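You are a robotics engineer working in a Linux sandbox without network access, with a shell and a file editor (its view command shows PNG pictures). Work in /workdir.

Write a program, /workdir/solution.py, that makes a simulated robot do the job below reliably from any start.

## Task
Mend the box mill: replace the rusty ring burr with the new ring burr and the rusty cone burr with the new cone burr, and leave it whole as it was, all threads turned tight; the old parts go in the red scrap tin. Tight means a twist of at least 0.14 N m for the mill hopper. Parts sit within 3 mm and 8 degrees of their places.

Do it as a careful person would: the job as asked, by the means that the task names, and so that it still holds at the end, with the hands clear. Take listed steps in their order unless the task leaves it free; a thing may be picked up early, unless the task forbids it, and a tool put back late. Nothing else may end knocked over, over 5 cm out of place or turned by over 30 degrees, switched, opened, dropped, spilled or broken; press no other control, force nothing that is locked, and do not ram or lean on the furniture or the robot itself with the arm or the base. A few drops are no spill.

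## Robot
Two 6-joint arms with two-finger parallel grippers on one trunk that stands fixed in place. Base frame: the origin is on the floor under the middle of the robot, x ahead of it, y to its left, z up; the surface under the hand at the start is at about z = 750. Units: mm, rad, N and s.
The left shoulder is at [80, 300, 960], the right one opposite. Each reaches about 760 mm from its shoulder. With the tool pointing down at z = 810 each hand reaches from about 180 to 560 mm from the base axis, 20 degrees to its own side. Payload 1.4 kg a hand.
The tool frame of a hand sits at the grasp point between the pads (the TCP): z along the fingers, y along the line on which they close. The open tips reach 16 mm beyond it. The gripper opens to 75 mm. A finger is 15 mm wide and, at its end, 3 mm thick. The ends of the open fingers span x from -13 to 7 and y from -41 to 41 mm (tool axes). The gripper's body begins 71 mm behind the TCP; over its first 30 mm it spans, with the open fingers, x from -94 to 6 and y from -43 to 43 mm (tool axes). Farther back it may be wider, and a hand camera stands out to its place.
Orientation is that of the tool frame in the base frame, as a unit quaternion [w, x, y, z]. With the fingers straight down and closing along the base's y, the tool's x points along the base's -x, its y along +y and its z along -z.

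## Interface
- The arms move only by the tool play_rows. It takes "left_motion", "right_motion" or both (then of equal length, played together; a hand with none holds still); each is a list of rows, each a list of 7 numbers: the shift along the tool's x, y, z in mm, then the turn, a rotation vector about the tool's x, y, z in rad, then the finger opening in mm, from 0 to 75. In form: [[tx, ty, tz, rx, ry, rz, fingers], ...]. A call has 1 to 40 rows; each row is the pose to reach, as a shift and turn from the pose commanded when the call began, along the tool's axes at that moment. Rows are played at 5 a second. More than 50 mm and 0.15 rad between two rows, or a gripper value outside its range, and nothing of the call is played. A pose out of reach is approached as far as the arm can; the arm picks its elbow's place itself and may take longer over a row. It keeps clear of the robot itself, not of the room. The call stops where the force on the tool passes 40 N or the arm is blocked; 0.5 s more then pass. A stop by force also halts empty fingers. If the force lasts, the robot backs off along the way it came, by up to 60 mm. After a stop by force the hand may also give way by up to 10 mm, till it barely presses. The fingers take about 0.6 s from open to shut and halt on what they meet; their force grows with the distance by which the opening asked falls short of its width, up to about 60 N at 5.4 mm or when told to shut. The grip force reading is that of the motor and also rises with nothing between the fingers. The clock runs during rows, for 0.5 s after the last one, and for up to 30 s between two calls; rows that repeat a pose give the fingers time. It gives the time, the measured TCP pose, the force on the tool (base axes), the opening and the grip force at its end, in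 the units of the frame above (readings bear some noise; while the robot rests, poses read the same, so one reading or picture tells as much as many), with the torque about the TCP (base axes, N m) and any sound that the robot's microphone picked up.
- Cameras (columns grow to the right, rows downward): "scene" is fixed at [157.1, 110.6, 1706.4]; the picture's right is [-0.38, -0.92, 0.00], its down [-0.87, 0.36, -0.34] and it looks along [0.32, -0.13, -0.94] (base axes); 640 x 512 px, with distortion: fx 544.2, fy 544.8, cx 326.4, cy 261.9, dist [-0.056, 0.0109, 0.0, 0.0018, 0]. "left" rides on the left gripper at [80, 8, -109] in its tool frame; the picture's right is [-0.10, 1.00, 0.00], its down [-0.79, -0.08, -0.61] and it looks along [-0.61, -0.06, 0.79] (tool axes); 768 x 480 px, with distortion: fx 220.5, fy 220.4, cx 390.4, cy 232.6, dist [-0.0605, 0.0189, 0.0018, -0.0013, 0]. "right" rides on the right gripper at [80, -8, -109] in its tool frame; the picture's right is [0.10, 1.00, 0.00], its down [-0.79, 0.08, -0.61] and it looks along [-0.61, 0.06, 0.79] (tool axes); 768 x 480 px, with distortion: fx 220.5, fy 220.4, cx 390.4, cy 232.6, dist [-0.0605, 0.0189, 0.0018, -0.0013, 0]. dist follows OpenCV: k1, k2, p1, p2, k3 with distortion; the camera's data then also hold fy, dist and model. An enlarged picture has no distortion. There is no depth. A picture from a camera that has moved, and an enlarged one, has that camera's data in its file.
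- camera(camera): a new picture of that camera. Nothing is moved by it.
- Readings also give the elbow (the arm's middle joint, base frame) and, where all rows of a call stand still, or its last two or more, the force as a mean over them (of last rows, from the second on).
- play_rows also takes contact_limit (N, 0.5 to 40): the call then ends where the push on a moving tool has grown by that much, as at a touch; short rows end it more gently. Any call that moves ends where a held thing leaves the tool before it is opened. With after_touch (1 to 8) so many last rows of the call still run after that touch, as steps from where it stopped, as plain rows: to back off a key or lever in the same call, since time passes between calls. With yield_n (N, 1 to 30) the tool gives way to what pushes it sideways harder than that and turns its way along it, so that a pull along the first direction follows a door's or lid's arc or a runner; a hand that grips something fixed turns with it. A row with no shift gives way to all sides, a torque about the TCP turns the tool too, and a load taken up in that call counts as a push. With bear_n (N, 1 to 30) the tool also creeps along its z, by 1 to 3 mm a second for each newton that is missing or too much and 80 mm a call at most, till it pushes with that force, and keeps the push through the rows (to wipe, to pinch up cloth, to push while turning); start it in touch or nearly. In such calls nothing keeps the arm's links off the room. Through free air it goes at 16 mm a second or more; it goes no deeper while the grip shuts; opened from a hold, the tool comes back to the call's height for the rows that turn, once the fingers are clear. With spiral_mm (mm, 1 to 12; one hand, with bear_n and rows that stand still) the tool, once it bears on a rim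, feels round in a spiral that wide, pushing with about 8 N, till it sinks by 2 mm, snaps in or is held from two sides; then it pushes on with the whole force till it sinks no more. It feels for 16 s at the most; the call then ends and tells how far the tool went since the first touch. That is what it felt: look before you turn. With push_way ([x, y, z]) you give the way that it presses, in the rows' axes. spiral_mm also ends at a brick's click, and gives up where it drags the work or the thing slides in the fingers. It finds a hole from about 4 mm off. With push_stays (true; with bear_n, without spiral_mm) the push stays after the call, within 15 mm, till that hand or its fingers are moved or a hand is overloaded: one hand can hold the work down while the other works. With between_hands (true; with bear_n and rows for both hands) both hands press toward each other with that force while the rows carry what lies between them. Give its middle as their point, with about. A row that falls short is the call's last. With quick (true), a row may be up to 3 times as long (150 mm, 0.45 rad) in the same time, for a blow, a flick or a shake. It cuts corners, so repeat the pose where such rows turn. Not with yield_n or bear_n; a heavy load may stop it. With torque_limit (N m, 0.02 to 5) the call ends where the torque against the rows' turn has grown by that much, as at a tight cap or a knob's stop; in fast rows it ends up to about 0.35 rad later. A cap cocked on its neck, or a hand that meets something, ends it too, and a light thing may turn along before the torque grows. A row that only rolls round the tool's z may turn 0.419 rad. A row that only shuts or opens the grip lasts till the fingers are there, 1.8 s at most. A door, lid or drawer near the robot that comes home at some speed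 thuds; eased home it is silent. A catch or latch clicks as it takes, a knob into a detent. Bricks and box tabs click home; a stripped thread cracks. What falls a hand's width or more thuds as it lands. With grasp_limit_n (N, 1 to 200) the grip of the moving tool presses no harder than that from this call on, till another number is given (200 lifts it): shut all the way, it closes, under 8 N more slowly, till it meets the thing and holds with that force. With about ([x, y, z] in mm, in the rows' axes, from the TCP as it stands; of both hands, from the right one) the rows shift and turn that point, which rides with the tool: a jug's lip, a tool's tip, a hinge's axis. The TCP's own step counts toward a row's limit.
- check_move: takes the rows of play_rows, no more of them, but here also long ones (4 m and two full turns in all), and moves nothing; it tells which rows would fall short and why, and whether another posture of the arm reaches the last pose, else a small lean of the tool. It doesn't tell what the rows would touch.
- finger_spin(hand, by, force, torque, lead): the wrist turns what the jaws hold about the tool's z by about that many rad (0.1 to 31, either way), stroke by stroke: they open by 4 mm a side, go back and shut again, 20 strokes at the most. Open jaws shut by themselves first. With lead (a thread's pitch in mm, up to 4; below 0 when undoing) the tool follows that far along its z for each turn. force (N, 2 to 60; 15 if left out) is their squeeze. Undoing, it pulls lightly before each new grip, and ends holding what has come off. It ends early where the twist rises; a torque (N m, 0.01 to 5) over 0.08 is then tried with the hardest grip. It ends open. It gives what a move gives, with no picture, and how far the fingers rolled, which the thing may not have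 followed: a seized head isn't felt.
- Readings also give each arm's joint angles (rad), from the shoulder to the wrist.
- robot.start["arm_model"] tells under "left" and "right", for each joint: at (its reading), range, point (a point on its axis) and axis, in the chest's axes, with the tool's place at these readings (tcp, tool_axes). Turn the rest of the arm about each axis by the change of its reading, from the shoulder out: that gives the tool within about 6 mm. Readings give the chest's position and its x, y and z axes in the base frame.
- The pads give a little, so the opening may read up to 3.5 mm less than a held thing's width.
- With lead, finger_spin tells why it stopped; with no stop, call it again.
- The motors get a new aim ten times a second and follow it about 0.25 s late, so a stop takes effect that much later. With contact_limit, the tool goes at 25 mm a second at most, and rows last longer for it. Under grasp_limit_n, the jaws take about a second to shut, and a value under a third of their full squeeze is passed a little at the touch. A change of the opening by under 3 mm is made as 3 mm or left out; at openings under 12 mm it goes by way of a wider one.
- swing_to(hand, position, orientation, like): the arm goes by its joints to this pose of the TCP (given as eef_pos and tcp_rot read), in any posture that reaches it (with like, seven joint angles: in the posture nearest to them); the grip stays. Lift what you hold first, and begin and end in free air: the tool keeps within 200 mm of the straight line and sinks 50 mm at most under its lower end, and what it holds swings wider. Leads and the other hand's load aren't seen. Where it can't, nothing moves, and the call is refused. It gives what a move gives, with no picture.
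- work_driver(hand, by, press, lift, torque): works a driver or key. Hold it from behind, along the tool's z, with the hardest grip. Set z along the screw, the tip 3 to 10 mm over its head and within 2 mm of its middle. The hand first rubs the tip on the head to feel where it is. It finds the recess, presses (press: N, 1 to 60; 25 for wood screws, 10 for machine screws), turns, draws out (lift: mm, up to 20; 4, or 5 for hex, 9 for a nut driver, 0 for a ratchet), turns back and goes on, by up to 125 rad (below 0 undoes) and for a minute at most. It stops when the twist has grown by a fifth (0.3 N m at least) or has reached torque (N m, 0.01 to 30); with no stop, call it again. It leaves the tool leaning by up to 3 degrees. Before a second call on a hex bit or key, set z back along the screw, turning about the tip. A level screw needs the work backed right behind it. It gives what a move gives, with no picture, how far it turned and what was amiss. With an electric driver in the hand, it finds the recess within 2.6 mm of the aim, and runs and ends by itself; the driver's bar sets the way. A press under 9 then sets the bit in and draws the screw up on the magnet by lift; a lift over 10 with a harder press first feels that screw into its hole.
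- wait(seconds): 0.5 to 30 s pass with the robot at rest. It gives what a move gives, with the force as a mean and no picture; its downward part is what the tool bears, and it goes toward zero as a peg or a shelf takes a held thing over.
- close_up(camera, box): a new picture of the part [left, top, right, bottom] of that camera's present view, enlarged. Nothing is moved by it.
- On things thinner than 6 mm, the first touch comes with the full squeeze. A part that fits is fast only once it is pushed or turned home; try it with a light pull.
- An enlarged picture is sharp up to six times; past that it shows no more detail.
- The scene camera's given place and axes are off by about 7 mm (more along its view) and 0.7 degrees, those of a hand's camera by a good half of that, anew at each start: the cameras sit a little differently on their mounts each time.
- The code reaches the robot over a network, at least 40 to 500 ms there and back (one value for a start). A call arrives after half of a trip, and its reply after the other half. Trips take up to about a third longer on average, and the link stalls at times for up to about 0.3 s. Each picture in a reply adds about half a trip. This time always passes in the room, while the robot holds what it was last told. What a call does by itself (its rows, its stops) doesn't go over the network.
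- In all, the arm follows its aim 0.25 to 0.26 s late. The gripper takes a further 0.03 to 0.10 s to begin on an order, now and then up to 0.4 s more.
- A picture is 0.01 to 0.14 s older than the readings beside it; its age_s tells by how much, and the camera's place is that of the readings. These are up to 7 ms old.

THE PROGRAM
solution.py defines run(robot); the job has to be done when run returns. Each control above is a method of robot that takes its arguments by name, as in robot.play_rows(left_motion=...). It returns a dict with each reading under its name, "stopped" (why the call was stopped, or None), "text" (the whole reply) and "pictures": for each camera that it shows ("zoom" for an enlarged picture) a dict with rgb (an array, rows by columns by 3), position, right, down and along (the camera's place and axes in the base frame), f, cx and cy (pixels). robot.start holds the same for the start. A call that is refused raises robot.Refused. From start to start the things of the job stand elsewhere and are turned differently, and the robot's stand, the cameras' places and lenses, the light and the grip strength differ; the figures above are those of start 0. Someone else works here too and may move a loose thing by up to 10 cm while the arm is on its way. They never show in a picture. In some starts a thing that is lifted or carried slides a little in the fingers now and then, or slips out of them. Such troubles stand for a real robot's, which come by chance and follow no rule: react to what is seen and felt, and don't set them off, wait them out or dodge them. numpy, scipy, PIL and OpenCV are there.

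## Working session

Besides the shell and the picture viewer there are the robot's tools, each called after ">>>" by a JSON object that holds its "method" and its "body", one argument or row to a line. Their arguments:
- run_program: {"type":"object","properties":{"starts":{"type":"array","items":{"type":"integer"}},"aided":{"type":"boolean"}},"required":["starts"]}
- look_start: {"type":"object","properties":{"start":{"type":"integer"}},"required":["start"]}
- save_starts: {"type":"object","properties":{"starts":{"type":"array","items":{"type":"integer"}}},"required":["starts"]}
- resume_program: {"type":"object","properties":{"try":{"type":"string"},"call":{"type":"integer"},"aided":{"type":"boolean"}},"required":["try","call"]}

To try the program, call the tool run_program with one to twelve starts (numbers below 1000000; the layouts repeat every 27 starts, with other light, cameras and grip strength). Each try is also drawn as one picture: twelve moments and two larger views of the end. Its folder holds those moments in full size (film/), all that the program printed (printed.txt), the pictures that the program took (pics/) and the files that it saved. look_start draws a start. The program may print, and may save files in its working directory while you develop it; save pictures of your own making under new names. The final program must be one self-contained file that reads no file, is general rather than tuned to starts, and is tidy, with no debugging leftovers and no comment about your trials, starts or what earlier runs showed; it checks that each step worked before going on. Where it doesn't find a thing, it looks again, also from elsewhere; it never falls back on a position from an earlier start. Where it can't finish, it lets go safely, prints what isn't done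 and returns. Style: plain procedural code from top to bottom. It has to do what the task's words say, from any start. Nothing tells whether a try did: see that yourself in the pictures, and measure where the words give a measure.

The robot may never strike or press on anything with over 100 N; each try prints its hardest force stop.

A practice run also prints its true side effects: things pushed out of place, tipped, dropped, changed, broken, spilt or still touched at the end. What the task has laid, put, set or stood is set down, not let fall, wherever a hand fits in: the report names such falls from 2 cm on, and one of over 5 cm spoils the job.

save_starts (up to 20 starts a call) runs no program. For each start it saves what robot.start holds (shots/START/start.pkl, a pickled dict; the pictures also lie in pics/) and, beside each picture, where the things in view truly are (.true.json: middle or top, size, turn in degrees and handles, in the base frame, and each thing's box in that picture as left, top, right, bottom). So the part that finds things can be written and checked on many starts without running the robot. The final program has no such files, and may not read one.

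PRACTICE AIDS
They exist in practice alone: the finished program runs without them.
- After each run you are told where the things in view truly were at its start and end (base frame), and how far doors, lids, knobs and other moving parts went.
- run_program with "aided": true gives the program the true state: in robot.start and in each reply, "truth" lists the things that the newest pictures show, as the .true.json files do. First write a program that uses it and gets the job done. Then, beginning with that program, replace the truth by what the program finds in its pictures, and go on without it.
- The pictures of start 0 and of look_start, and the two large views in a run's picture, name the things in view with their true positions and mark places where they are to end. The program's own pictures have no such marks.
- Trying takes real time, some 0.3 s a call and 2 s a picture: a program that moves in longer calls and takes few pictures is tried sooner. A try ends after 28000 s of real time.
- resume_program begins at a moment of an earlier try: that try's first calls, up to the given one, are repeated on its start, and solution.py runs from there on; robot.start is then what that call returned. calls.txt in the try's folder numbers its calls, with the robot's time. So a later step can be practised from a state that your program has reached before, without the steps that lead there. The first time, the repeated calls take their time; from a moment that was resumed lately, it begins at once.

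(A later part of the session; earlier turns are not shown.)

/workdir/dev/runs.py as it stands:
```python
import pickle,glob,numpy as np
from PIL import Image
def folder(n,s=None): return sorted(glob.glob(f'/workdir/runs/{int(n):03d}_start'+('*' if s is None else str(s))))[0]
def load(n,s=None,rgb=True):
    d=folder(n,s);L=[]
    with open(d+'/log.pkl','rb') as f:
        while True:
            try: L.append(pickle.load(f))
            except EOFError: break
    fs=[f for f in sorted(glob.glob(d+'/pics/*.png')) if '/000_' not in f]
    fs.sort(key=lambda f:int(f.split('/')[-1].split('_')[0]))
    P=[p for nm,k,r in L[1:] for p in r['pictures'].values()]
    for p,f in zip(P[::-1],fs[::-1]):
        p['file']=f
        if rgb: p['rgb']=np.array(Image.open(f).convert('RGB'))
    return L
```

```bash
cd /workdir; cat dev/core.py dev/harness.py dev/refit.py dev/ed.py; cat /tmp/p1.py; ls runs/030_start127 | head
```

```text
import glob as _g,os as _o,time as _t
for _f in sorted(_g.glob('/workdir/src/*.py')):
    if not _o.path.basename(_f).startswith('z'): exec(compile(open(_f).read(),_f,'exec'))
np.set_printoptions(precision=2,suppress=True,linewidth=220)
SAVE=[True]
def draw(pic,shape,pose,img=None,col=(0,255,0)):
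    im=np.ascontiguousarray(pic['rgb']).copy() if img is None else img
    for u,v in outline(pic,shape,pose)[1]: cv2.circle(im,(int(u*16),int(v*16)),14,col,-1,cv2.LINE_AA,4)
    return im
def _n(): return getattr(S['robot'],'n',0)
def dbg(*a):
    print('[%d]'%_n(),*[np.round(x,2) if isinstance(x,(float,np.floating,np.ndarray)) else x for x in a])
    if a[0]=='=====' and SAVE[0]: keep('s%03d'%_n())
TRUE={'mill':'box mill','tin':'red scrap tin','board':'spares board','crank':'mill crank','hopper':'mill hopper'}
def true(name): return getattr(S['robot'],'truth',{}).get(TRUE.get(name,name+' burr'))
def dbg_fit(tag,name,pic,score,guess,found):
    dbg(' ',tag,name,score,'moved',np.round(gap(guess,found)*[1,1,1,57.3,57.3,57.3],1),'at',np.round(found[1],1))
    if SAVE[0]:
        import pickle
        _o.makedirs('fits',exist_ok=True);f='fits/%03d_%s_%s'%(_n(),tag,name.replace(' ','_'))
        cv2.imwrite(f+'.jpg',draw(pic,model(name)['edges'],found)[...,::-1])
        pickle.dump(({k:v for k,v in pic.items() if k not in('img','rgb')},guess,found,score,{k:v for k,v in S.items() if k not in('robot','now','views')},dict(getattr(S['robot'],'truth',{}))),open(f+'.pkl','wb'))
def dbg_truth(tag,hand,name):
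    P=S['poses'][name];t=true(name);r=S['now'];o=''
    if 'mill' in S['poses'] and norm(in_mill(P)[1][:2])<20:
        a=bearing(hand,P[1]);d=rot(-a*Z)@S['poses']['mill'][0]@in_mill(P)[1];o='in mill %s lean %.1f'%(np.round(d,1),lean(in_mill(P))/DEG)
        m=true('mill');o+=' | mill %s y%s'%(m['centre'],m['yaw']) if m else ''
    else: o='middle %s lean %.0f'%(np.round(middle(name),1),lean(P)/DEG)
    if t: o+=' | true %s y%s t%s'%(t['centre'],t['yaw'],t['tilt'])
    dbg('   ',tag,name,o,'F',r.get(hand+'_contact_force'),'w',opening(hand))
def dbg_plan(name,cost,hand,grip,goal,pose):
    f=lambda T:'%s tilt %.0f q %s'%(np.round(T[1]),np.arccos(min(1,-T[0][2,2]))/DEG,np.round(joints_for(hand,T)[2:],2))
    dbg('PLAN',name,hand,'->',goal,cost,'slant %.0f'%(np.arccos(-grip[0][2,2])/DEG),'| from',f(chain(S['poses'][name],inverse(grip))),'| to',f(chain(pose,inverse(grip))),'lean %.0f'%(lean(pose)/DEG))
def keep(name):
    import pickle
    _o.makedirs('states',exist_ok=True);pickle.dump({k:v for k,v in S.items() if k not in('robot','now','views')}|{'views':{h:{k:(np.zeros(v.shape,np.uint8) if k=='rgb' else v) for k,v in p.items() if k!='img'} for h,p in S['views'].items()}},open('states/'+name+'.pkl','wb'))
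def restore(robot,path):
    import pickle
    S.clear();S.update(pickle.load(open(path,'rb')));S['robot']=robot;S['now']=robot.start
def between(a, b):
    axis = np.cross(a, b)
    return rot(unit(axis) * np.arctan2(norm(axis), a @ b))
import pickle,sys,time,numpy as np
np.set_printoptions(precision=2,suppress=True,linewidth=200)
class Logged:
    def __init__(s,robot,quiet=True):
        s.r=robot;s.start=robot.start;s.Refused=robot.Refused;s.n=0
        s.f=open('log.pkl','wb');pickle.dump(('start',{},robot.start),s.f);s.truth={}
        s.note(robot.start)
        if quiet: sys.stdout=open('out.txt','w',buffering=1)
    def note(s,r):
        for t in r.get('truth',[]):
            if 'centre' in t: s.truth[t['name']]=t
    def __getattr__(s,name):
        def f(**k):
            s.n+=1
            r=getattr(s.r,name)(**k);s.note(r)
            r2=dict(r);r2['pictures']={c:{a:b for a,b in p.items() if a!='rgb'} for c,p in r.get('pictures',{}).items()}
            pickle.dump((name,k,r2),s.f);s.f.flush()
            ex=[l for l in r['text'].split('\n') if not l.startswith(('left_','right_','chest','time_s','left joints','right joints','taken','truth')) and 'an f, cx' not in l]
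            if ex and name!='check_move': print(f'   [{s.n}] {name}>',' | '.join(ex)[:400])
            return r
        return f
import sys,glob,pickle,os
sys.path.insert(0,'/workdir/dev')
import core;from core import *
from runs import load
from PIL import Image
_L={}
def case(n,s,k):
    f=glob.glob(f'/workdir/runs/{n:03d}_start{s}/fits/{k:03d}_*.pkl')[0]
    pic,guess,found,score,st,tr=pickle.load(open(f,'rb'))
    if (n,s) not in _L: _L[n,s]=load(n,s,rgb=False)
    L=_L[n,s]
    p=next(p for i in range(min(k,len(L)-1),0,-1) for p in L[i][2]['pictures'].values() if abs(p['f']-pic['f'])<1e-6 and abs(p['cx']-pic['cx'])<1e-6)
    pic['rgb']=np.array(Image.open(p['file']).convert('RGB'));pic['img']=contrast(pic['rgb'])
    S.clear();S.update(st);S['robot']=None;S.setdefault('attempt',0)
    return pic,guess,found,score,tr
def sub(p,a,b,new):
    p='/workdir/src/'+p;s=open(p).read();i=s.index(a);j=s.index(b,i) if b else len(s)
    open(p,'w').write(s[:i]+new+s[j:])
def rep(p,a,new):
    p='/workdir/src/'+p;s=open(p).read();assert s.count(a)==1,(a,s.count(a));open(p,'w').write(s.replace(a,new))
A,B,C,D,E_,F,G,H,I,J='a_head.py b_arm.py c_edges.py d_fit.py e_state.py f_room.py g_see.py h_plan.py i_work.py j_run.py'.split()
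import sys;sys.path.insert(0,'/workdir/dev')
from refit import *
pic,guess,found,score,tr=case(29,85,72);L=load(29,85,rgb=False)
S['now']=next(L[j][2] for j in range(72,0,-1) if 'left_eef_pos' in L[j][2]);note('new cone',found)
for d in(0,3,6,10):
  for S['attempt'] in(0,1,2,3,5):
    S['poses']['new cone']=shifted(found,d*Y);g=grips('right','new cone');print(d,S['attempt'],[(round(float(c),1),round(np.arccos(min(1,-gr[0][2,2]))/DEG)) for c,gr in g])
calls.txt
film
film.png
fits
log.pkl
out.txt
pics
printed.txt
solution.py
states
```

```bash
cd /workdir; grep -vE 'play_rows>|close_up>' runs/030_start127/out.txt | sed -n 258,395p | cut -c1-240
```

```text
[275] PLAN rusty cone left -> tin 0.74 slant 15 | from [477. 265. 956.] tilt 15 q [1.25 1.14 1.59 0.21] | to [451. -43. 794.] tilt 15 q [0.89 0.93 1.62 0.29] lean 0
[275] travel left [450.54 -43.19 833.8 ] rise 0 margin 30 rows 15
[276] FORCED DROP rusty cone [453.94 -42.74 841.78]
[278]    fell rusty cone [447.0, -45.0, 767.0] 0
Trouble: the rusty cone slipped from the fingers
[280] travel left [ 314.5   439.03 1000.  ] rise 0 margin 30 rows 22
[281] travel right [439.24 -80.4  920.81] rise 0 margin 30 rows 17
[283]   rough tin 0.42 moved [ 29.4 -36.2 -25.   -1.8  -0.6   9.6] at [ 498.4 -105.3  725. ]
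Trouble: the tin is not where it was
[285]   spot tin 0.98 0.94 [328.75  53.14 734.1 ] 0.9
[285]   spot tin 0.62 0.32 [300.48   2.37 751.05] 0.41
[285]   spot tin 0.38 0.0 [259.36 139.47 769.82] 0.99
[285]   spot tin 0.44 0.05 [407.51 155.68 722.34] 1.19
[285]   spot tin 0.34 0.16 [318.93 153.39 753.54] 0.42
[285]   spot tin 0.33 0.86 [334.36  26.78 757.46] 1.79
[286]   rough tin 0.99 moved [ 0.1  0.1  0.2 -0.2  0.1  0.1] at [328.8  53.3 734.3]
[286] travel right [ 314.5  -439.03 1000.  ] rise 0 margin 30 rows 16
[287] travel left [303.07  56.54 920.81] rise 0 margin 30 rows 17
[289]   rough tin 0.97 moved [ 2.6 -7.6  1.  -0.9  0.9 -1.8] at [334.2  34.8 751. ]
[289] travel left [324.26  96.34 915.34] rise 0 margin 30 rows 9
[291] travel left [303.04  47.51 915.34] rise 0 margin 30 rows 16
[293] travel left [303.33  76.41 915.34] rise 0 margin 30 rows 10
[295]   candidates rusty cone [  0.46 326.63  -0.92 771.14   3.99] [  0.38 447.71 -49.67 765.71   2.13] [  0.33 322.95  -0.9  769.37 169.31] [  0.31 326.22 -11.32 774.06  39.35]
[295] travel left [313.05   7.33 849.54] rise 0 margin 30 rows 7
[297]   measure rusty cone 0.8 moved [-2.   1.   3.5 -0.9  3.6 -0.2] at [325.7  -0.4 757.7]
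[298]   scrutiny rusty cone 0.13 mottled 0.08 [325.67   0.35 774.7 ] 2.38
[298] travel left [428.26 -38.45 842.5 ] rise 0 margin 30 rows 7
[300]   measure rusty cone 0.68 moved [ 3.3  6.9  4.5 -0.8 -1.8  0. ] at [450.4 -42.8 753.2]
[301]   scrutiny rusty cone 0.5 mottled 0.2 [450.49 -42.55 770.2 ] 0.97
[301] travel left [309.42   7.45 847.77] rise 0 margin 30 rows 7
[303]   measure rusty cone 0.26 moved [ 4.7 -2.8 -3.5  0.7  2.2  0.4] at [328.1  -6.8 782.5]
[304]   scrutiny rusty cone 0.16 mottled 0.07 [327.02  -3.49 765.89] 168.13
[304] travel left [312.78  -2.83 852.47] rise 0 margin 30 rows 4
[306]   measure rusty cone 0.19 moved [ 4.2 -1.4 -3.8  0.5  0.3 -0.2] at [331.3 -23.5 757.1]
[307]   scrutiny rusty cone 0.09 mottled 0.05 [330.55 -12.87 770.35] 38.79
[307] PLAN rusty cone left -> tin 0.99 slant 15 | from [449. -40. 793.] tilt 16 q [ 0.97  0.87  1.51 -0.04] | to [362.  40. 794.] tilt 15 q [ 1.79  0.5   1.53 -0.04] lean 0
[307] travel left [449.23 -39.91 832.82] rise 0 margin 30 rows 8
[309]   measure rusty cone 0.67 moved [ 1.7  0.1 -0.6  0.5 -1.1  0. ] at [452.1 -42.7 752.6]
[311]     shut rusty cone middle [451.9 -42.6 769.6] lean 1 | true [447.0, -45.0, 767.0] y-158.0 t0 F [0.6, -0.2, 1.5] w 13.4
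[314]   held rusty cone 0.62 moved [ 0.  -0.2 -0.4 -0.3  0.5 -0. ] at [451.3 -42.1 790.6]
[314] PLAN rusty cone left -> tin 0.85 slant 15 | from [449. -40. 830.] tilt 16 q [ 0.9   0.97  1.52 -0.04] | to [362.  40. 794.] tilt 15 q [ 1.79  0.5   1.53 -0.04] lean 0
[314] travel left [361.82  39.58 833.56] rise 25 margin 30 rows 7
[316]   measure tin 0.91 moved [ 0.6  1.4  1.1 -0.1  0.1  0. ] at [334.8  36.2 751.1]
[317]   held rusty cone 0.59 moved [-0.2  0.2  0.1  0.2 -0.   0. ] at [365.8  34.7 799.5]
[319]     down rusty cone middle [364.8  41.1 771.7] lean 0 | true [360.0, 39.0, 771.0] y-158.0 t1 F [0.8, -0.6, 2.4] w 13.4
[322]   measure rusty cone 0.71 moved [-0.5  2.2  2.8 -0.7 -0.8  0. ] at [364.   41.7 756.8]
[322]     left rusty cone middle [363.7  41.9 773.8] lean 1 | true [360.0, 39.0, 771.0] y-158.0 t0 F [-1.4, 0.5, -2.1] w 35.5
[322] ===== put the rusty ring burr in the tin 684.3
[322] PLAN rusty ring left -> tin 3.12 slant 15 | from [479. 264. 862.] tilt 15 q [1.56 0.78 1.59 0.19] | to [304.  35. 782.] tilt 15 q [2.   0.38 1.55 0.04] lean 0
[322] travel left [478.61 264.46 901.81] rise 50 margin 30 rows 15
[324]   measure mill 0.84 moved [ 0.  -0.4 -0.5 -0.   0.  -0.1] at [481.4 263.9 749.1]
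[326]     shut rusty ring in mill [-0.1  0.2 85. ] lean 0.0 | mill [478.0, 258.0, 826.0] y-127.0 | true [479.0, 259.0, 845.0] y-127.0 t0 F [-0.9, 0.7, 0.5] w 39.9
[329]   held rusty ring 0.62 moved [ 2.1 -0.4 -1.   0.1 -0.7  0. ] at [482.1 263.7 914.2]
[329] PLAN rusty ring left -> tin 2.16 slant 14 | from [477. 264. 941.] tilt 15 q [1.32 1.08 1.58 0.19] | to [302.  37. 781.] tilt 14 q [2.   0.4  1.55 0.04] lean 0
[329] travel left [302.05  36.78 821.49] rise 0 margin 30 rows 14
[330] FORCED DROP rusty ring [307.07  34.35 826.87]
[332]    fell rusty ring [304.0, 32.0, 764.0] 0
Trouble: the rusty ring slipped from the fingers
[334] travel left [315.49  61.46 921.88] rise 0 margin 30 rows 6
[336]   rough tin 0.98 moved [-1.3 -1.7  0.9 -1.   0.8 -0.1] at [333.5  34.5 750.9]
[336] travel left [315.95  67.1  915.34] rise 0 margin 30 rows 10
[338] travel left [271.86  37.25 915.34] rise 0 margin 30 rows 16
[340] travel left [287.6   61.49 915.34] rise 0 margin 30 rows 10
[342]   candidates rusty ring [  0.61 342.16  94.86 762.55   2.22] [  0.58 307.08  29.93 763.79   2.3 ] [  0.39 307.46  29.61 765.12 173.98] [  0.31 341.78  94.03 764.76 170.78]
[342] travel left [330.85 106.02 840.95] rise 0 margin 30 rows 7
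[344]   measure rusty ring 0.82 moved [-1.3  4.1  2.   1.1  0.4 -0. ] at [340.9  98.5 754.5]
[345]   scrutiny rusty ring 0.62 mottled 0.05 [340.93  98.73 764.51] 1.1
[345] travel left [298.22  43.12 842.19] rise 0 margin 30 rows 5
[347]   measure rusty ring 0.71 moved [ 0.1  2.3  1.8  0.9  0.7 -0. ] at [307.2  31.9 755.6]
[348]   scrutiny rusty ring 0.66 mottled 0.19 [307.27  32.09 765.59] 1.32
[348] ===== fit the new ring burr 746.5
[348] PLAN new ring left -> mill 3.02 slant 15 | from [343.  93. 782.] tilt 16 q [ 2.06  0.35  1.49 -0.09] | to [479. 265. 861.] tilt 15 q [ 1.55  0.79  1.48 -0.22] lean 0
[348] travel left [343.54  93.67 821.49] rise 0 margin 30 rows 5
[350]   measure new ring 0.69 moved [-3.6  8.  -0.2  0.  -0.2  0. ] at [341.3  98.9 754.2]
[350] travel left [339.87 101.69 821.32] rise 0 margin 30 rows 4
[352]   measure new ring 0.65 moved [ 0.1  0.4  0.3  0.2 -0.   0. ] at [341.4  99.3 754.5]
[356]     shut new ring middle [341.4  99.5 764.5] lean 1 | true [338.0, 95.0, 764.0] y65.0 t1 F [-0.7, -0.2, 0.4] w 42.2
[359] FORCED DROP new ring [347.11  93.08 832.37]
[361]    fell new ring [336.0, 99.0, 764.0] 0
Trouble: the new ring slipped from the fingers
[363] travel left [314.28  59.83 920.81] rise 0 margin 30 rows 6
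[365]   rough tin 0.98 moved [-2.9  5.6  0.8 -0.9  0.6 -2. ] at [330.6  40.2 750.8]
[365] travel left [347.7  132.36 915.34] rise 0 margin 30 rows 9
[367] travel left [310.69  94.08 915.34] rise 0 margin 30 rows 16
[369] travel left [321.1  121.04 915.34] rise 0 margin 30 rows 10
[371]   candidates new ring [  0.68 339.94  99.12 763.62   1.75] [  0.64 301.93  38.04 764.93   2.61] [  0.48 302.83  37.81 766.42 172.49] [  0.37 339.53  99.03 767.21 165.3 ]
[371] travel left [328.56 110.22 842.02] rise 0 margin 30 rows 6
[373]   measure new ring 0.8 moved [-0.5  1.5  0.8  0.5  0.5 -0. ] at [339.6 100.3 754.5]
[374]   scrutiny new ring 0.72 mottled 0.06 [339.55 100.51 764.47] 1.17
[374] PLAN new ring left -> mill 3.22 slant 10 | from [338. 102. 782.] tilt 11 q [ 2.    0.46  1.5  -0.15] | to [480. 264. 861.] tilt 10 q [1.42 0.92 1.58 0.2 ] lean 0
[374] travel left [338.75 102.5  821.78] rise 0 margin 30 rows 4
[376]   measure new ring 0.78 moved [ 0.5  1.  -0.1  0.1  0.1 -0. ] at [340.1 101.3 754.4]
[378]     shut new ring middle [340.1 101.5 764.4] lean 1 | true [338.0, 97.0, 764.0] y61.0 t1 F [0.6, 0.2, 1.5] w 42.4
[383]   held new ring 0.57 moved [ 1.6 -2.6 -0.   0.3  0.4 -0. ] at [341.7  98.9 795.1]
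[383] PLAN new ring left -> mill 1.13 slant 11 | from [341. 102. 822.] tilt 11 q [ 1.94  0.61  1.49 -0.15] | to [478. 265. 861.] tilt 11 q [1.45 0.89 1.57 0.21] lean 0
[383] travel left [478.27 265.42 943.43] rise 0 margin 30 rows 14
[385]   measure mill 0.67 moved [-0.  -2.9  1.  -0.2 -0.1 -0.2] at [481.4 261.  750.1]
[386]   held new ring 0.68 moved [-0.1  0.2  0.3  0.7  0.1 -0. ] at [477.8 266.  911.2]
[389]   measure mill 0.65 moved [ 1.1 -0.1 -2.2  0.1 -0.  -0. ] at [482.5 260.9 747.9]
[390]   held new ring 0.69 moved [-0.2 -0.1  0.  -0.1  0.8 -0. ] at [481.1 262.  904.6]
Trouble: the left arm was stopped (stopped in row 18 (left hand): the arm was blocked (hand on something outside); the commanded pose is now the measured one)
[395] PLAN new ring left -> mill 1.13 slant 12 | from [522. 265. 956.] tilt 21 q [1.15 1.06 1.58 0.2 ] | to [479. 263. 860.] tilt 12 q [1.48 0.86 1.56 0.21] lean 0
[395] travel left [478.76 262.92 941.87] rise 0 margin 30 rows 5
[397]   measure mill 0.86 moved [-0.3  0.8  2.8 -0.1 -0.1  0.1] at [482.2 261.8 750.7]
[398]   held new ring 0.15 moved [-5.4  2.7 -2.8 -3.5 23.1 -0.2] at [481.5 264.5 915.1]
[402]   measure mill 0.9 moved [-1.6  1.7 -2.5  0.3  0.5 -0.4] at [480.6 263.5 748.2]
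[403]   held new ring 0.15 moved [-4.3  5.   6.4 -1.8 24.7 -0.9] at [506.9 265.5 892. ]
Trouble: the left arm was stopped (stopped in row 17 (left hand): the arm was blocked (hand on something outside); the commanded pose is now the measured one)
[409] PLAN new ring left -> mill 1.13 slant 12 | from [517. 267. 955.] tilt 21 q [1.19 1.04 1.59 0.19] | to [478. 265. 860.] tilt 12 q [1.48 0.86 1.57 0.2 ] lean 0
[409] travel left [478.09 264.72 942.19] rise 0 margin 30 rows 5
[411]   measure mill 0.86 moved [ 1.3 -0.7  2.3 -0.2 -0.4  0.4] at [482.  262.8 750.5]
[412]   held new ring 0.34 moved [-4.7  2.4  4.2 -4.1 24.6  0.1] at [481.4 266.1 921.7]
[416]   measure mill 0.89 moved [-0.8  0.5 -2.3  0.2  0.2 -0.1] at [481.2 263.3 748.2]
[417]   held new ring 0.09 moved [-0.5  4.1 -1.7 -2.1 -0.8 -0.2] at [499.8 265.6 891.9]
[420]     over new ring middle [516.3 260.8 874. ] lean 9 | true [515.0, 254.0, 890.0] y107.0 t35 F [7.7, 0.2, 25.7] w 43.9
Trouble: the left arm was stopped (stopped in row 16 (left hand): the arm was blocked (hand on something outside); the commanded pose is now the measured one)
[425] PLAN new ring left -> mill 1.13 slant 12 | from [522. 267. 958.] tilt 23 q [1.19 1.01 1.6  0.19] | to [478. 265. 860.] tilt 12 q [1.48 0.86 1.57 0.21] lean 0
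[425] travel left [477.98 264.78 942.2 ] rise 0 margin 30 rows 5
[427]   measure mill 0.86 moved [ 0.6 -0.5  2.1 -0.2 -0.3  0.1] at [481.8 262.8 750.3]
[428]   held new ring 0.3 moved [-4.4  3.5  6.8 -1.5 24.4 -0.5] at [481.7 267.4 926.8]
[433]   measure mill 0.86 moved [-0.3  0.2 -1.9  0.   0.2 -0.1] at [481.5 263.  748.4]
[434]   held new ring 0.29 moved [-5.9  3.7  7.3 -2.2 24.6 -0.7] at [485.3 266.5 903.3]
Trouble: the left arm was stopped (stopped in row 15 (left hand): the arm was blocked (hand on something outside); the commanded pose is now the measured one)
[440] PLAN new ring left -> mill 1.13 slant 12 | from [520. 268. 955.] tilt 21 q [1.16 1.06 1.58 0.19] | to [478. 265. 860.] tilt 12 q [1.48 0.86 1.56 0.2 ] lean 0
[440] travel left [478.08 265.06 942.36] rise 0 margin 30 rows 5
[442]   measure mill 0.87 moved [-0.4 -1.1  1.9 -0.  -0.1 -0. ] at [481.1 261.9 750.4]
[443]   held new ring 0.12 moved [-1.5  4.1  1.4 -1.9 16.5 -0.2] at [482.4 269.3 916.9]
[447]   measure mill 0.9 moved [-1.2  1.1 -1.8  0.3  0.4 -0.3] at [479.9 263.  748.5]
[448]   held new ring 0.07 moved [ 2.2  3.9  4.5 -0.5 -0.6 -0.1] at [514.  263.9 885.5]
[451]     over new ring middle [508.6 261.3 880.9] lean 8 | true [509.0, 256.0, 899.0] y108.0 t33 F [11.3, 1.0, 26.1] w 42.6
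[452]     over new ring middle [509.8 260.7 873. ] lean 8 | true [512.0, 254.0, 895.0] y106.0 t32 F [6.6, 0.7, 30.4] w 43.7
Trouble: the left arm was stopped (stopped in row 11 (left hand): the force on the tool passed its limit at 40 N (the readings are from after the stop); the commanded pose is now the measured one)
Not done: fit the new ring burr; fit the new cone burr; screw the hopper on tight; push the crank on
Trouble: the new ring slipped from the fingers
[456] travel left [ 314.5   439.03 1000.  ] rise 0 margin 30 rows 12
```

View /workdir/runs/030_start127/film.png

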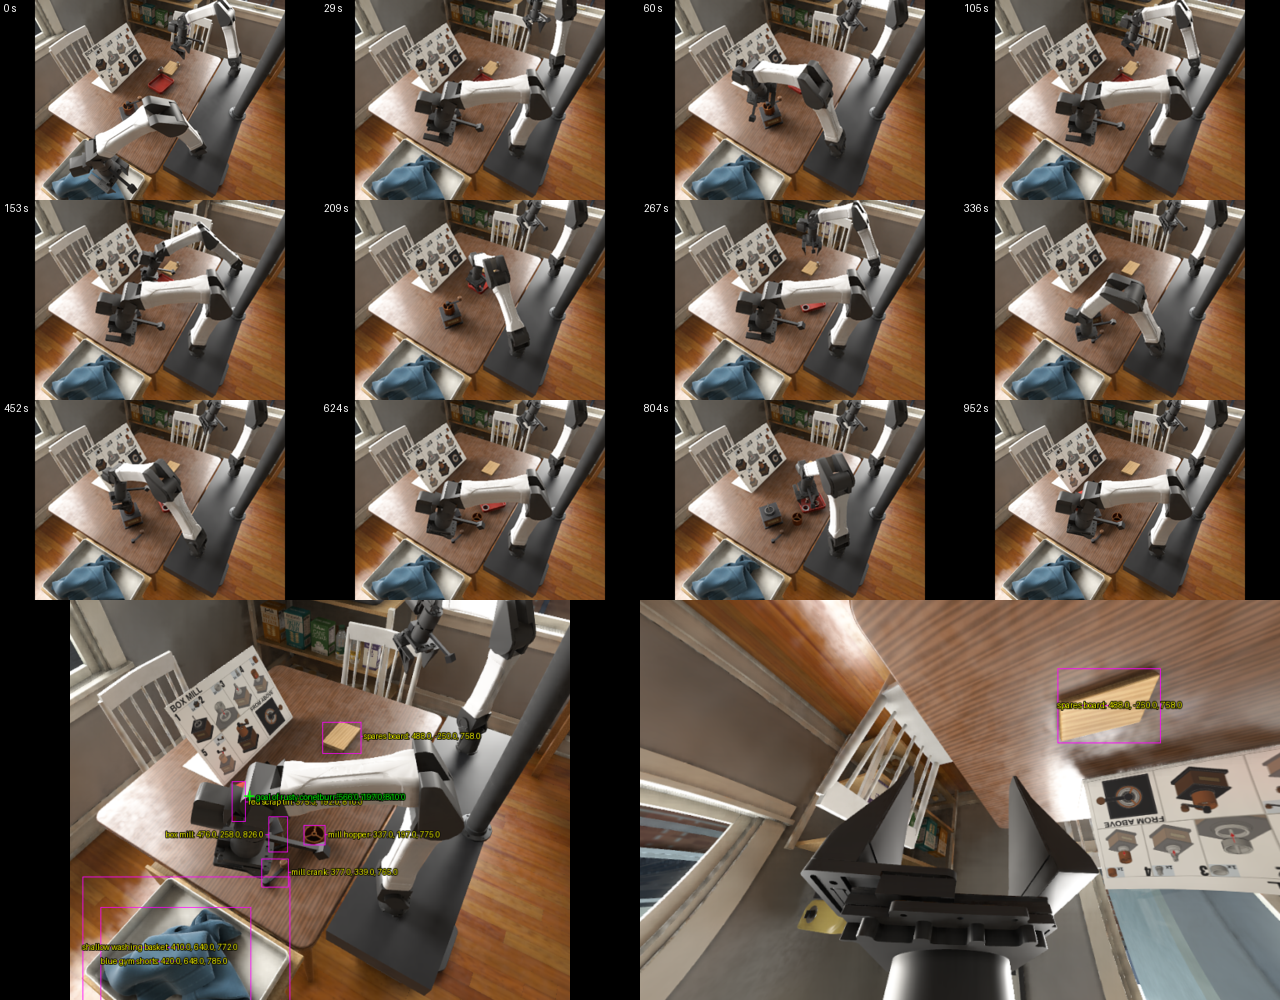

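```bash
cd /workdir; for s in 115 129 120; do echo "#### $s"; grep -vE 'play_rows>|close_up>|  spot|travel' runs/030_start$s/out.txt | awk '/DROP crank/{f=1} f' | head -45 | cut -c1-240; done
```

```text
#### 115
[100] FORCED DROP crank [444.84 238.22 939.41]
[102]    fell crank [517.0, 74.0, 760.0] 93
Trouble: the crank slipped from the fingers
[106]   rough mill 0.9 moved [-0.2  0.9  0.6 -0.1 -0.1  0.4] at [446.  236.5 750.6]
[112]   candidates crank [  0.62 513.57  71.1  761.04  92.62] [  0.49 515.73  71.03 755.37   8.94] [  0.41 514.4   79.8  762.37  93.58] [  0.4  520.06  78.96 755.04  13.09]
[114]   measure crank 0.72 moved [-0.1 -1.3  1.1  1.2  0.3  1. ] at [500.4  41.1 762.5]
[115]   scrutiny crank 0.51 mottled 0.05 [513.02  70.05 762.66] 92.99
[117]   measure crank 0.32 moved [-1.7 -1.7  2.6 -1.5  7.4 -0.9] at [509.1  39.  750.8]
[118]   scrutiny crank 0.26 mottled 0.05 [515.34  69.44 756.42] 16.28
[120]   measure crank 0.24 moved [-1.1 -0.5  3.6 -0.9  0.5 -0.3] at [514.8 110.9 767. ]
[121]   scrutiny crank 0.19 mottled 0.06 [513.16  79.28 766.43] 93.73
[123]   measure crank 0.22 moved [ 2.5 -3.4 -3.4 -0.5  0.9 -0.3] at [529.4 105.9 745.8]
[124]   scrutiny crank 0.16 mottled 0.05 [522.5   75.67 752.04] 13.31
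Trouble: no hand can move the crank
Trouble: no hand can move the crank
Trouble: no hand can move the crank
Trouble: no hand can move the crank
Trouble: no hand can move the crank
Not done: take the crank off; take the hopper off; put the rusty cone burr in the tin; put the rusty ring burr in the tin; fit the new ring burr; fit the new cone burr; screw the hopper on tight; push the crank on
#### 129
[126] FORCED DROP crank [472.43 180.3  938.46]
[128]    fell crank [607.0, 106.0, 760.0] 93
Trouble: the crank slipped from the fingers
[132]   rough mill 0.9 moved [-1.   2.6  0.   0.   0.1  0.2] at [473.1 183.  750. ]
[138]   candidates crank [  0.76 624.97 112.61 759.2   89.93] [  0.39 622.5  116.8  758.24  13.83] [  0.31 591.93  59.72 761.54 102.96] [  0.28 578.98  40.82 759.88  13.09]
[140]   measure crank 0.89 moved [-1.  -2.5  3.3  0.4 -0.9 -0. ] at [649.3  91.2 761.9]
[141]   scrutiny crank 0.74 mottled 0.07 [624.   110.15 762.25] 90.91
Trouble: no hand can move the crank
Trouble: no hand can move the crank
Trouble: no hand can move the crank
Trouble: no hand can move the crank
Trouble: no hand can move the crank
Not done: take the crank off; take the hopper off; put the rusty cone burr in the tin; put the rusty ring burr in the tin; fit the new ring burr; fit the new cone burr; screw the hopper on tight; push the crank on
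#### 120
[122] FORCED DROP crank [463.99 209.68 941.91]
[124]    fell crank [626.0, -14.0, 761.0] 172
Trouble: the crank slipped from the fingers
[128]   rough mill 0.88 moved [-1.6  0.4  0.8 -0.   0.1 -0.1] at [472.2 188.8 750.8]
[134]   candidates crank [  0.28 530.49  20.11 766.09  20.26] [  0.26 514.72  39.   760.87  76.13] [  0.24 537.66   7.2  765.52  81.24] [  0.22 531.79  14.18 759.88  80.29]
[136]   measure crank 0.4 moved [-0.9 -6.1 -3.6 -0.9 -0.5 -0.6] at [515.   39.9 751.6]
[137]   scrutiny crank 0.09 mottled 0.05 [529.19  13.99 762.97] 20.37
[139]   measure crank 0.4 moved [ 0.6 -5.7 -0.5  4.2 -6.   2.8] at [539.8  13.4 762.3]
[140]   scrutiny crank 0.17 mottled 0.06 [514.68  32.31 759.15] 83.43
[147]   candidates crank [  0.33 300.43 115.39 763.6   14.26] [  0.31 297.87 101.66 766.05  87.35] [  0.23 506.2   33.91 758.68  97.75] [  0.2  303.37 116.56 755.22   7.09]
[149]   measure crank 0.15 moved [ 8.  11.5  2.7 -1.1 -1.7  1.2] at [311.4 153.9 750.2]
[150]   scrutiny crank 0.03 mottled 0.06 [308.51 127.11 766.7 ] 16.07
[152]   measure crank 0.15 moved [ 0.9  0.4  3.   0.1 -0.3 -0.4] at [308.4 131.9 765.1]
[153]   scrutiny crank 0.05 mottled 0.06 [298.6 102.1 768.9] 87.69
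[159]   candidates crank [  0.38 518.21  20.44 757.88  93.3 ] [  0.34 513.09  26.94 758.58  92.48] [  0.21 468.8  161.08 899.3    3.85] [  0.21 472.48 185.14 895.26  92.36]
[161]   measure crank 0.43 moved [-4.3 -1.9  0.   2.3  0.5 -1.1] at [539.    0.5 764.8]
[162]   scrutiny crank 0.23 mottled 0.06 [514.24  19.26 758.86] 94.26
[164]   measure crank 0.43 moved [ 3.2 -4.5 -3.2 -0.  -2.1 -0.1] at [542.    4.1 756.8]
[165]   scrutiny crank 0.33 mottled 0.06 [516.37  22.48 754.43] 94.2
[172]   candidates crank [  0.23 168.16  87.1  760.69  91.79] [  0.22 172.33 255.1  757.01  86.27] [  0.21 425.04 186.12 757.33  88.82] [  0.2  442.37 224.61 763.92  92.48]
[178]   candidates crank [  0.37 618.15 -24.22 761.15  14.3 ] [  0.31 631.81 -23.04 763.8    3.19] [  0.3  618.4  -20.81 763.76  91.57] [  0.29 614.44 -12.51 763.95  91.29]
[180]   measure crank 0.28 moved [-0.9 -0.3  2.5 -0.4  0.7  1.8] at [630.  -52.3 755.7]
[181]   scrutiny crank 0.17 mottled 0.09 [616.49 -24.83 763.67] 13.53
[183]   measure crank 0.27 moved [ 9.8 -5.4 -1.9 -0.4 -2.1  0.4] at [637.3 -58.  751.5]
[184]   scrutiny crank 0.14 mottled 0.07 [641.05 -28.32 761.84] 5.3
[186]   measure crank 0.48 moved [-1.4  0.1  1.2  1.1  0.1  2. ] at [634.3 -47.2 765.5]
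[187]   scrutiny crank 0.24 mottled 0.08 [616.14 -21.28 765.56] 91.81
[189]   measure crank 0.3 moved [ 8.9 -8.4 -2.8  1.5  0.6 -0.5] at [616.5  10.  760.6]
[190]   scrutiny crank 0.18 mottled 0.08 [623.1  -20.94 760.28] 91.54
[196]   candidates crank [  0.2  730.91  81.36 759.54   9.08] [  0.18 710.75  20.55 761.16  14.74] [  0.16 593.72  47.33 767.    90.57] [  0.14 704.12  21.13 766.89  61.89]
[202]   candidates crank [  0.24 645.49 480.43 763.78  88.34] [  0.21 652.5  476.08 761.15  87.96] [  0.18 429.23 547.62 765.93  91.58] [  0.17 558.32 482.55 755.24  84.08]
Trouble: the crank is nowhere to be seen
[205]   rough mill 0.84 moved [ 1.   0.7  0.4  0.1 -0.1  0.2] at [473.2 189.4 750.4]
[211]   candidates crank [  0.28 522.32  28.15 768.89  97.16] [  0.25 510.78  44.96 764.32  89.83] [  0.23 519.24  35.51 763.12  98.57] [  0.22 461.53 138.41 838.43  80.22]
[213]   measure crank 0.32 moved [-8.  -0.2  3.9 -3.7  1.6 -3. ] at [504.3  57.9 772.7]
[214]   scrutiny crank 0.14 mottled 0.06 [512.78  27.49 774.53] 93.64
[216]   measure crank 0.21 moved [ -6.1 -10.7  -3.5   0.5  -1.5   2.2] at [529.6  14.9 759.1]
[217]   scrutiny crank 0.13 mottled 0.06 [503.89  33.27 760.31] 91.33
[224]   candidates crank [  0.24 472.61 238.92 759.05  82.1 ] [  0.24 474.4  137.48 846.22  83.5 ] [  0.19 515.95  32.44 763.36  82.63] [  0.18 486.82 208.97 841.13  87.42]
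[230]   candidates crank [  0.2  505.87  33.74 759.44  98.9 ] [  0.18 522.44  37.37 761.26   4.25] [  0.18 489.81 207.58 842.16  87.86] [  0.18 514.32  26.9  756.05  87.16]
[238]   candidates crank [  0.25 413.76 148.84 898.72  90.97] [  0.23 410.36 175.05 895.7   88.82] [  0.21 428.42 167.31 758.83   4.87] [  0.21 413.98 182.01 840.95  12.38]
[240]   measure crank 0.36 moved [ 9.7 11.3  0.7 -1.4  2.1  2.2] at [455.  159.8 898. ]
[241]   scrutiny crank 0.29 mottled 0.06 [423.52 158.93 900.54] 91.6
[247]   candidates crank [  0.41 625.72 -21.4  759.16  99.89] [  0.34 628.3  -22.55 761.53   2.15] [  0.33 638.41 -23.3  761.62   1.95] [  0.33 619.47 -14.38 760.87  89.5 ]
[249]   measure crank 0.46 moved [ 2.1 -2.7  1.8  2.4  1.7  1.7] at [643.6 -51.4 763.2]
```

```bash
cd /workdir; for s in 114; do echo "#### $s"; grep -vE 'play_rows>|close_up>|  spot|travel' runs/030_start$s/out.txt | awk '/DROP rusty cone/{f=1} f' | head -50 | cut -c1-240; done;  for s in 111; do echo "#### $s"; grep -vE 'play_rows>|close_up>|  spot|travel' runs/030_start$s/out.txt | grep -E 'DROP|fell|Trouble|=====|PLAN|Not done' | cut -c1-200; done
```

```text
#### 114
[248] FORCED DROP rusty cone [461.28 316.55 964.37]
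[250]    fell rusty cone [457.0, 351.0, 852.0] 0
Trouble: the rusty cone slipped from the fingers
[253]   rough mill 0.9 moved [-0.8  0.6  0.7 -0.1  0.1  0.2] at [451.7 349.2 750.7]
[259]   candidates rusty cone [  0.71 390.12 180.5  766.92   1.49] [  0.39 389.61 168.44 768.2   40.05] [  0.34 446.62 349.75 854.4   70.26] [  0.31 450.33 353.79 848.76  98.57]
[261]   measure rusty cone 0.73 moved [-2.3 -2.9  1.3 -1.8  0.4 -0. ] at [388.2 177.9 751.2]
[262]   scrutiny rusty cone 0.53 mottled 0.1 [387.96 178.19 768.23] 1.14
[264]   measure rusty cone 0.19 moved [-0.7 -1.  -0.4  2.8 -0.1 -0. ] at [388.6 156.5 754.8]
[265]   scrutiny rusty cone 0.08 mottled 0.07 [388.86 166.84 768.3 ] 37.27
[267]   measure rusty cone 0.33 moved [ 4.  -4.  -3.7  3.6  3.   2.4] at [442.7 359.7 845. ]
[268]   scrutiny rusty cone 0.24 mottled 0.21 [451.44 345.82 849.4 ] 74.89
[270]   measure rusty cone 0.33 moved [-1.4  0.5 -2.  -1.1 -0.7 -1.4] at [454.9 338.5 849.3]
[271]   scrutiny rusty cone 0.08 mottled 0.17 [449.33 354.35 846.35] 99.86
[277]   candidates rusty cone [  0.6  390.   180.75 766.75   2.06] [  0.33 394.42 169.93 768.8   41.29] [  0.31 483.35 122.23 769.77  63.65] [  0.3  455.53 349.51 857.93 131.04]
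[279]   measure rusty cone 0.77 moved [-1.9 -3.3  1.3 -2.1  0.9 -0.1] at [388.6 177.8 751.1]
[280]   scrutiny rusty cone 0.57 mottled 0.1 [388.34 178.12 768.07] 1.49
[282]   measure rusty cone 0.25 moved [-1.8 -2.3  2.9  1.5 -0.1  0.7] at [397.6 157.6 758.9]
[283]   scrutiny rusty cone 0.18 mottled 0.06 [392.47 167.28 771.97] 40.03
[285]   measure rusty cone 0.15 moved [-1.  -9.4 -3.3  2.   0.  -1.9] at [475.4  99.2 758.9]
[286]   scrutiny rusty cone 0.04 mottled 0.09 [482.83 112.29 766.92] 61.88
[288]   measure rusty cone 0.37 moved [ 1.  11.2 -0.9 -0.4  1.1  0.2] at [469.  363.5 868.2]
[289]   scrutiny rusty cone 0.07 mottled 0.18 [456.33 360.56 857.31] 129.92
[295]   candidates rusty cone [  0.61 390.06 180.27 766.48   1.9 ] [  0.3  395.42 170.02 768.58  43.28] [  0.25 389.72 182.79 769.69  42.81] [  0.24 439.1  349.   856.18 135.14]
[297]   measure rusty cone 0.73 moved [-2.5 -4.6  1.4 -2.5  1.  -0.1] at [388.1 175.8 750.9]
[298]   scrutiny rusty cone 0.51 mottled 0.11 [387.87 176.4  767.92] 2.12
[300]   measure rusty cone 0.23 moved [-0.9 -4.   0.3  0.8  0.6 -0.1] at [400.3 155.8 756.5]
[301]   scrutiny rusty cone 0.19 mottled 0.06 [394.69 165.84 769.05] 42.32
[303]   measure rusty cone 0.13 moved [ 0.1  2.   2.9  0.2 -0.  -0. ] at [388.1 196.2 760.1]
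[304]   scrutiny rusty cone 0.02 mottled 0.06 [389.84 184.76 772.55] 42.96
[310]   candidates rusty cone [  0.57 388.83 178.87 765.57   1.  ] [  0.31 442.83 349.91 847.89  94.74] [  0.29 416.12 349.48 856.59  39.9 ] [  0.27 398.64 179.1  768.35  38.49]
[312]   measure rusty cone 0.76 moved [-1.5 -2.2  3.3 -0.6  0.1  0. ] at [387.2 176.4 751.9]
[313]   scrutiny rusty cone 0.56 mottled 0.11 [387.34 176.81 768.88] 1.62
[315]   measure rusty cone 0.29 moved [3.9 1.9 1.1 0.6 0.3 0.1] at [454.6 336.8 850.4]
[316]   scrutiny rusty cone 0.14 mottled 0.2 [446.7  351.79 849.16] 94.03
[318]   measure rusty cone 0.22 moved [8.5 5.7 3.6 1.5 0.9 0.5] at [422.5 365.9 847.1]
[319]   scrutiny rusty cone 0.13 mottled 0.21 [424.92 354.86 859.84] 41.58
[321]   measure rusty cone 0.28 moved [-1.2 -2.3  0.1 -0.1  2.4 -0.1] at [408.  176.4 755.1]
[322]   scrutiny rusty cone 0.05 mottled 0.06 [397.98 176.8  768.85] 36.06
[328]   candidates rusty cone [  0.63 389.83 175.93 765.53   2.69] [  0.44 442.26 326.65 859.56  34.7 ] [  0.34 309.61  37.38 765.9   71.77] [  0.32 390.02 167.81 771.54  36.04]
[330]   measure rusty cone 0.74 moved [-2.6  2.   3.3  1.1  0.3 -0. ] at [387.1 177.1 751.9]
[331]   scrutiny rusty cone 0.54 mottled 0.11 [387.37 177.56 768.84] 1.79
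[333]   measure rusty cone 0.16 moved [-1.9  9.7 -3.5  0.3  1.4 -0.9] at [435.  328.2 842. ]
[334]   scrutiny rusty cone 0.09 mottled 0.18 [440.82 336.18 855.92] 35.29
[336]   measure rusty cone 0.26 moved [ 1.6 -1.5  0.2 -2.  -2.   0.9] at [298.6  45.9 760.7]
[339]   measure rusty cone 0.2 moved [-0.7  0.5 -3.3  2.4 -1.2  1. ] at [389.7 158.4 754.5]
[340]   scrutiny rusty cone 0.11 mottled 0.06 [388.89 167.75 768.62] 33.69
[346]   candidates rusty cone [  0.22 509.69 192.33 768.06 137.77] [  0.2  484.51 394.31 848.11  96.57] [  0.19 747.16 194.99 757.21 100.88] [  0.17 511.74 188.48 770.8   22.98]
[352]   candidates rusty cone [  0.27 490.39 401.33 763.9  113.34] [  0.26 402.69 472.82 767.73  68.05] [  0.24 445.74 361.23 858.04 102.09] [  0.24 439.87 353.52 864.92  98.24]
[354]   measure rusty cone 0.0 moved [-10. -10.  -3.   0.   0.   0.] at [487.2 377.3 767.6]
[357]   measure rusty cone 0.0 moved [-10. -10.  -3.   0.   0.   0.] at [379.6 454.  758.4]
#### 111
[0] ===== find the things 0.0
[30] ===== find the crank 63.4
[34] ===== set the new ring burr ready 71.6
[46] PLAN new ring right -> table 1.19 slant 10 | from [ 504. -199.  795.] tilt 11 q [1.33 0.72 1.59 0.29] | to [339.  79. 777.] tilt 10 q [ 1.21  0.75  1.53 -0.03] lean 0
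[56] PLAN new ring right -> table 0.91 slant 10 | from [ 505. -200.  836.] tilt 11 q [1.25 0.85 1.59 0.28] | to [339.  78. 775.] tilt 10 q [ 1.21  0.75  1.54 -0.03] lean 0
[63] ===== set the new cone burr ready 130.6
[74] PLAN new cone right -> table 1.12 slant 10 | from [ 440. -280.  808.] tilt 11 q [ 1.78  0.55  1.53 -0.02] | to [299. -22. 790.] tilt 10 q [ 1.85  0.5   1.5  -0.24] lean 0
[81] PLAN new cone right -> table 1.01 slant 9 | from [ 439. -281.  851.] tilt 10 q [ 1.69  0.72  1.54 -0.02] | to [299. -21. 791.] tilt 9 q [ 1.84  0.51  1.51 -0.24] lean 0
[82] FORCED DROP new cone [ 434.97 -248.24  853.61]
[84]    fell new cone [453.0, -274.0, 783.0] 0
Trouble: the new cone slipped from the fingers
[97] PLAN new cone right -> table 1.13 slant 10 | from [ 439. -281.  809.] tilt 11 q [ 1.78  0.56  1.51 -0.09] | to [299. -22. 790.] tilt 10 q [ 1.85  0.5   1.48 -0.32] lean 0
[105] PLAN new cone right -> table 1.02 slant 10 | from [ 440. -281.  849.] tilt 10 q [ 1.69  0.72  1.52 -0.09] | to [300. -21. 791.] tilt 10 q [ 1.83  0.52  1.48 -0.31] lean 0
[112] ===== take the crank off 232.4
[112] PLAN crank left -> table 2.6 slant 25 | from [565. 183. 913.] tilt 25 q [1.04 0.97 1.61 0.21] | to [435. 182. 771.] tilt 25 q [2.04 0.25 1.75 0.55] lean 0
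[123] PLAN crank left -> table 1.89 slant 24 | from [566. 183. 940.] tilt 25 q [0.89 1.11 1.61 0.21] | to [436. 182. 771.] tilt 24 q [2.03 0.26 1.74 0.55] lean 0
[124] FORCED DROP crank [437.41 184.21 940.2 ]
[126]    fell crank [410.0, 47.0, 761.0] 172
Trouble: the crank slipped from the fingers
Trouble: the crank is nowhere to be seen
Trouble: the crank is nowhere to be seen
Trouble: the crank is nowhere to be seen
[413] ===== take the hopper off 1215.1
[469] PLAN hopper left -> table 1.77 slant 25 | from [565. 182. 876.] tilt 25 q [1.17 0.83 1.59 0.16] | to [396. 159. 788.] tilt 25 q [2.15 0.27 1.77 0.6 ] lean 0
[479] PLAN hopper left -> table 1.1 slant 25 | from [564. 180. 954.] tilt 25 q [0.86 1.13 1.59 0.16] | to [396. 160. 789.] tilt 25 q [2.17 0.23 1.7  0.42] lean 0
[487] ===== put the rusty cone burr in the tin 1336.8
[487] PLAN rusty cone left -> tin 2.38 slant 25 | from [563. 182. 875.] tilt 25 q [1.18 0.82 1.53 0.04] | to [430. -47. 794.] tilt 25 q [1.41 0.54 1.57 0.13] lean 0
[497] PLAN rusty cone left -> tin 0.62 slant 25 | from [562. 185. 957.] tilt 25 q [0.86 1.15 1.52 0.04] | to [430. -47. 794.] tilt 25 q [1.41 0.54 1.57 0.14] lean 0
[498] FORCED DROP rusty cone [433.77 -43.81 836.28]
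[500]    fell rusty cone [418.0, -54.0, 771.0] 0
Trouble: the rusty cone slipped from the fingers
[518] ===== put the rusty ring burr in the tin 1411.8
[518] PLAN rusty ring left -> tin 2.32 slant 25 | from [565. 184. 861.] tilt 25 q [1.2  0.78 1.53 0.05] | to [455. -67. 781.] tilt 25 q [1.16 0.64 1.65 0.3 ] lean 0
Trouble: the fingers missed the rusty ring
[558] PLAN rusty ring left -> tin 2.45 slant 25 | from [566. 185. 862.] tilt 25 q [ 1.19  0.8   1.44 -0.14] | to [443. -84. 781.] tilt 25 q [ 1.15  0.63  1.5  -0.02] lean 0
[567] FORCED DROP rusty ring [569.23 181.42 946.34]
[569]    fell rusty ring [548.0, 174.0, 845.0] 0
Trouble: the rusty ring slipped from the fingers
[600] PLAN rusty ring left -> tin 2.82 slant 30 | from [565. 180. 862.] tilt 30 q [1.25 0.76 1.87 0.69] | to [442. -83. 780.] tilt 30 q [1.33 0.44 1.52 0.04] lean 0
[611] PLAN rusty ring left -> tin 1.34 slant 30 | from [564. 177. 941.] tilt 30 q [0.96 1.08 1.87 0.7 ] | to [448. -76. 780.] tilt 30 q [1.31 0.47 1.7  0.35] lean 0
[622] ===== fit the new ring burr 1643.4
[622] PLAN new ring left -> mill 1.88 slant 25 | from [336.  83. 779.] tilt 24 q [2.25 0.15 1.53 0.  ] | to [565. 181. 861.] tilt 25 q [1.2  0.78 1.59 0.17] lean 0
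Trouble: the new ring lies otherwise than it seemed
[625] PLAN new ring left -> mill 3.14 slant 30 | from [360.  90. 775.] tilt 30 q [2.23 0.12 1.85 0.67] | to [564. 181. 860.] tilt 30 q [1.37 0.61 1.61 0.19] lean 0
[633] PLAN new ring left -> mill 1.09 slant 30 | from [360.  91. 814.] tilt 30 q [2.18 0.29 1.85 0.67] | to [564. 181. 860.] tilt 30 q [1.37 0.62 1.61 0.19] lean 0
[673] ===== fit the new cone burr 1713.2
[673] PLAN new cone left -> mill 1.94 slant 25 | from [298. -13. 794.] tilt 25 q [ 2.03  0.31  1.37 -0.34] | to [563. 182. 875.] tilt 25 q [1.19 0.82 1.56 0.1 ] lean 0
[683] PLAN new cone left -> mill 1.86 slant 25 | from [326.  -0. 830.] tilt 26 q [ 1.94  0.46  1.3  -0.42] | to [563. 182. 874.] tilt 25 q [1.21 0.8  1.56 0.09] lean 0
[684] FORCED DROP new cone [327.69   1.86 906.89]
[686]    fell new cone [307.0, -12.0, 767.0] 0
Trouble: the new cone slipped from the fingers
[701] PLAN new cone left -> mill 1.95 slant 25 | from [296. -11. 793.] tilt 24 q [ 2.04  0.3   1.4  -0.28] | to [563. 182. 875.] tilt 25 q [1.19 0.82 1.58 0.15] lean 0
Trouble: the new cone is not where it was
[741] PLAN new cone left -> mill 2.2 slant 25 | from [299. -67. 794.] tilt 24 q [ 1.8   0.39  1.48 -0.06] | to [563. 182. 875.] tilt 25 q [1.19 0.82 1.57 0.13] lean 0
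[752] PLAN new cone left -> mill 1.31 slant 26 | from [329. -55. 829.] tilt 25 q [ 1.75  0.48  1.45 -0.13] | to [563. 182. 876.] tilt 26 q [1.2  0.81 1.59 0.13] lean 0
[770] ===== screw the hopper on tight 1918.8
[770] PLAN hopper left -> mill 1.0 slant 25 | from [398. 163. 787.] tilt 25 q [ 2.19  0.19  1.42 -0.2 ] | to [565. 183. 877.] tilt 25 q [ 1.15  0.85  1.47 -0.1 ] lean 0
[777] PLAN hopper left -> mill 0.67 slant 25 | from [397. 165. 826.] tilt 25 q [ 2.13  0.36  1.41 -0.21] | to [565. 183. 878.] tilt 25 q [ 1.16  0.85  1.47 -0.1 ] lean 0
Trouble: the left arm finds no clear way
[861] ===== push the crank on 2052.0
[861] PLAN crank left -> mill 2.42 slant 25 | from [391.  54. 770.] tilt 29 q [2.07 0.09 1.61 0.08] | to [566. 180. 911.] tilt 25 q [0.89 1.13 1.82 0.72] lean 0
Trouble: the crank is not where it was
Trouble: the crank is nowhere to be seen
Trouble: the crank is nowhere to be seen
Trouble: the crank is nowhere to be seen
Trouble: the crank is nowhere to be seen
Trouble: the crank is nowhere to be seen
Not done: push the crank on
```

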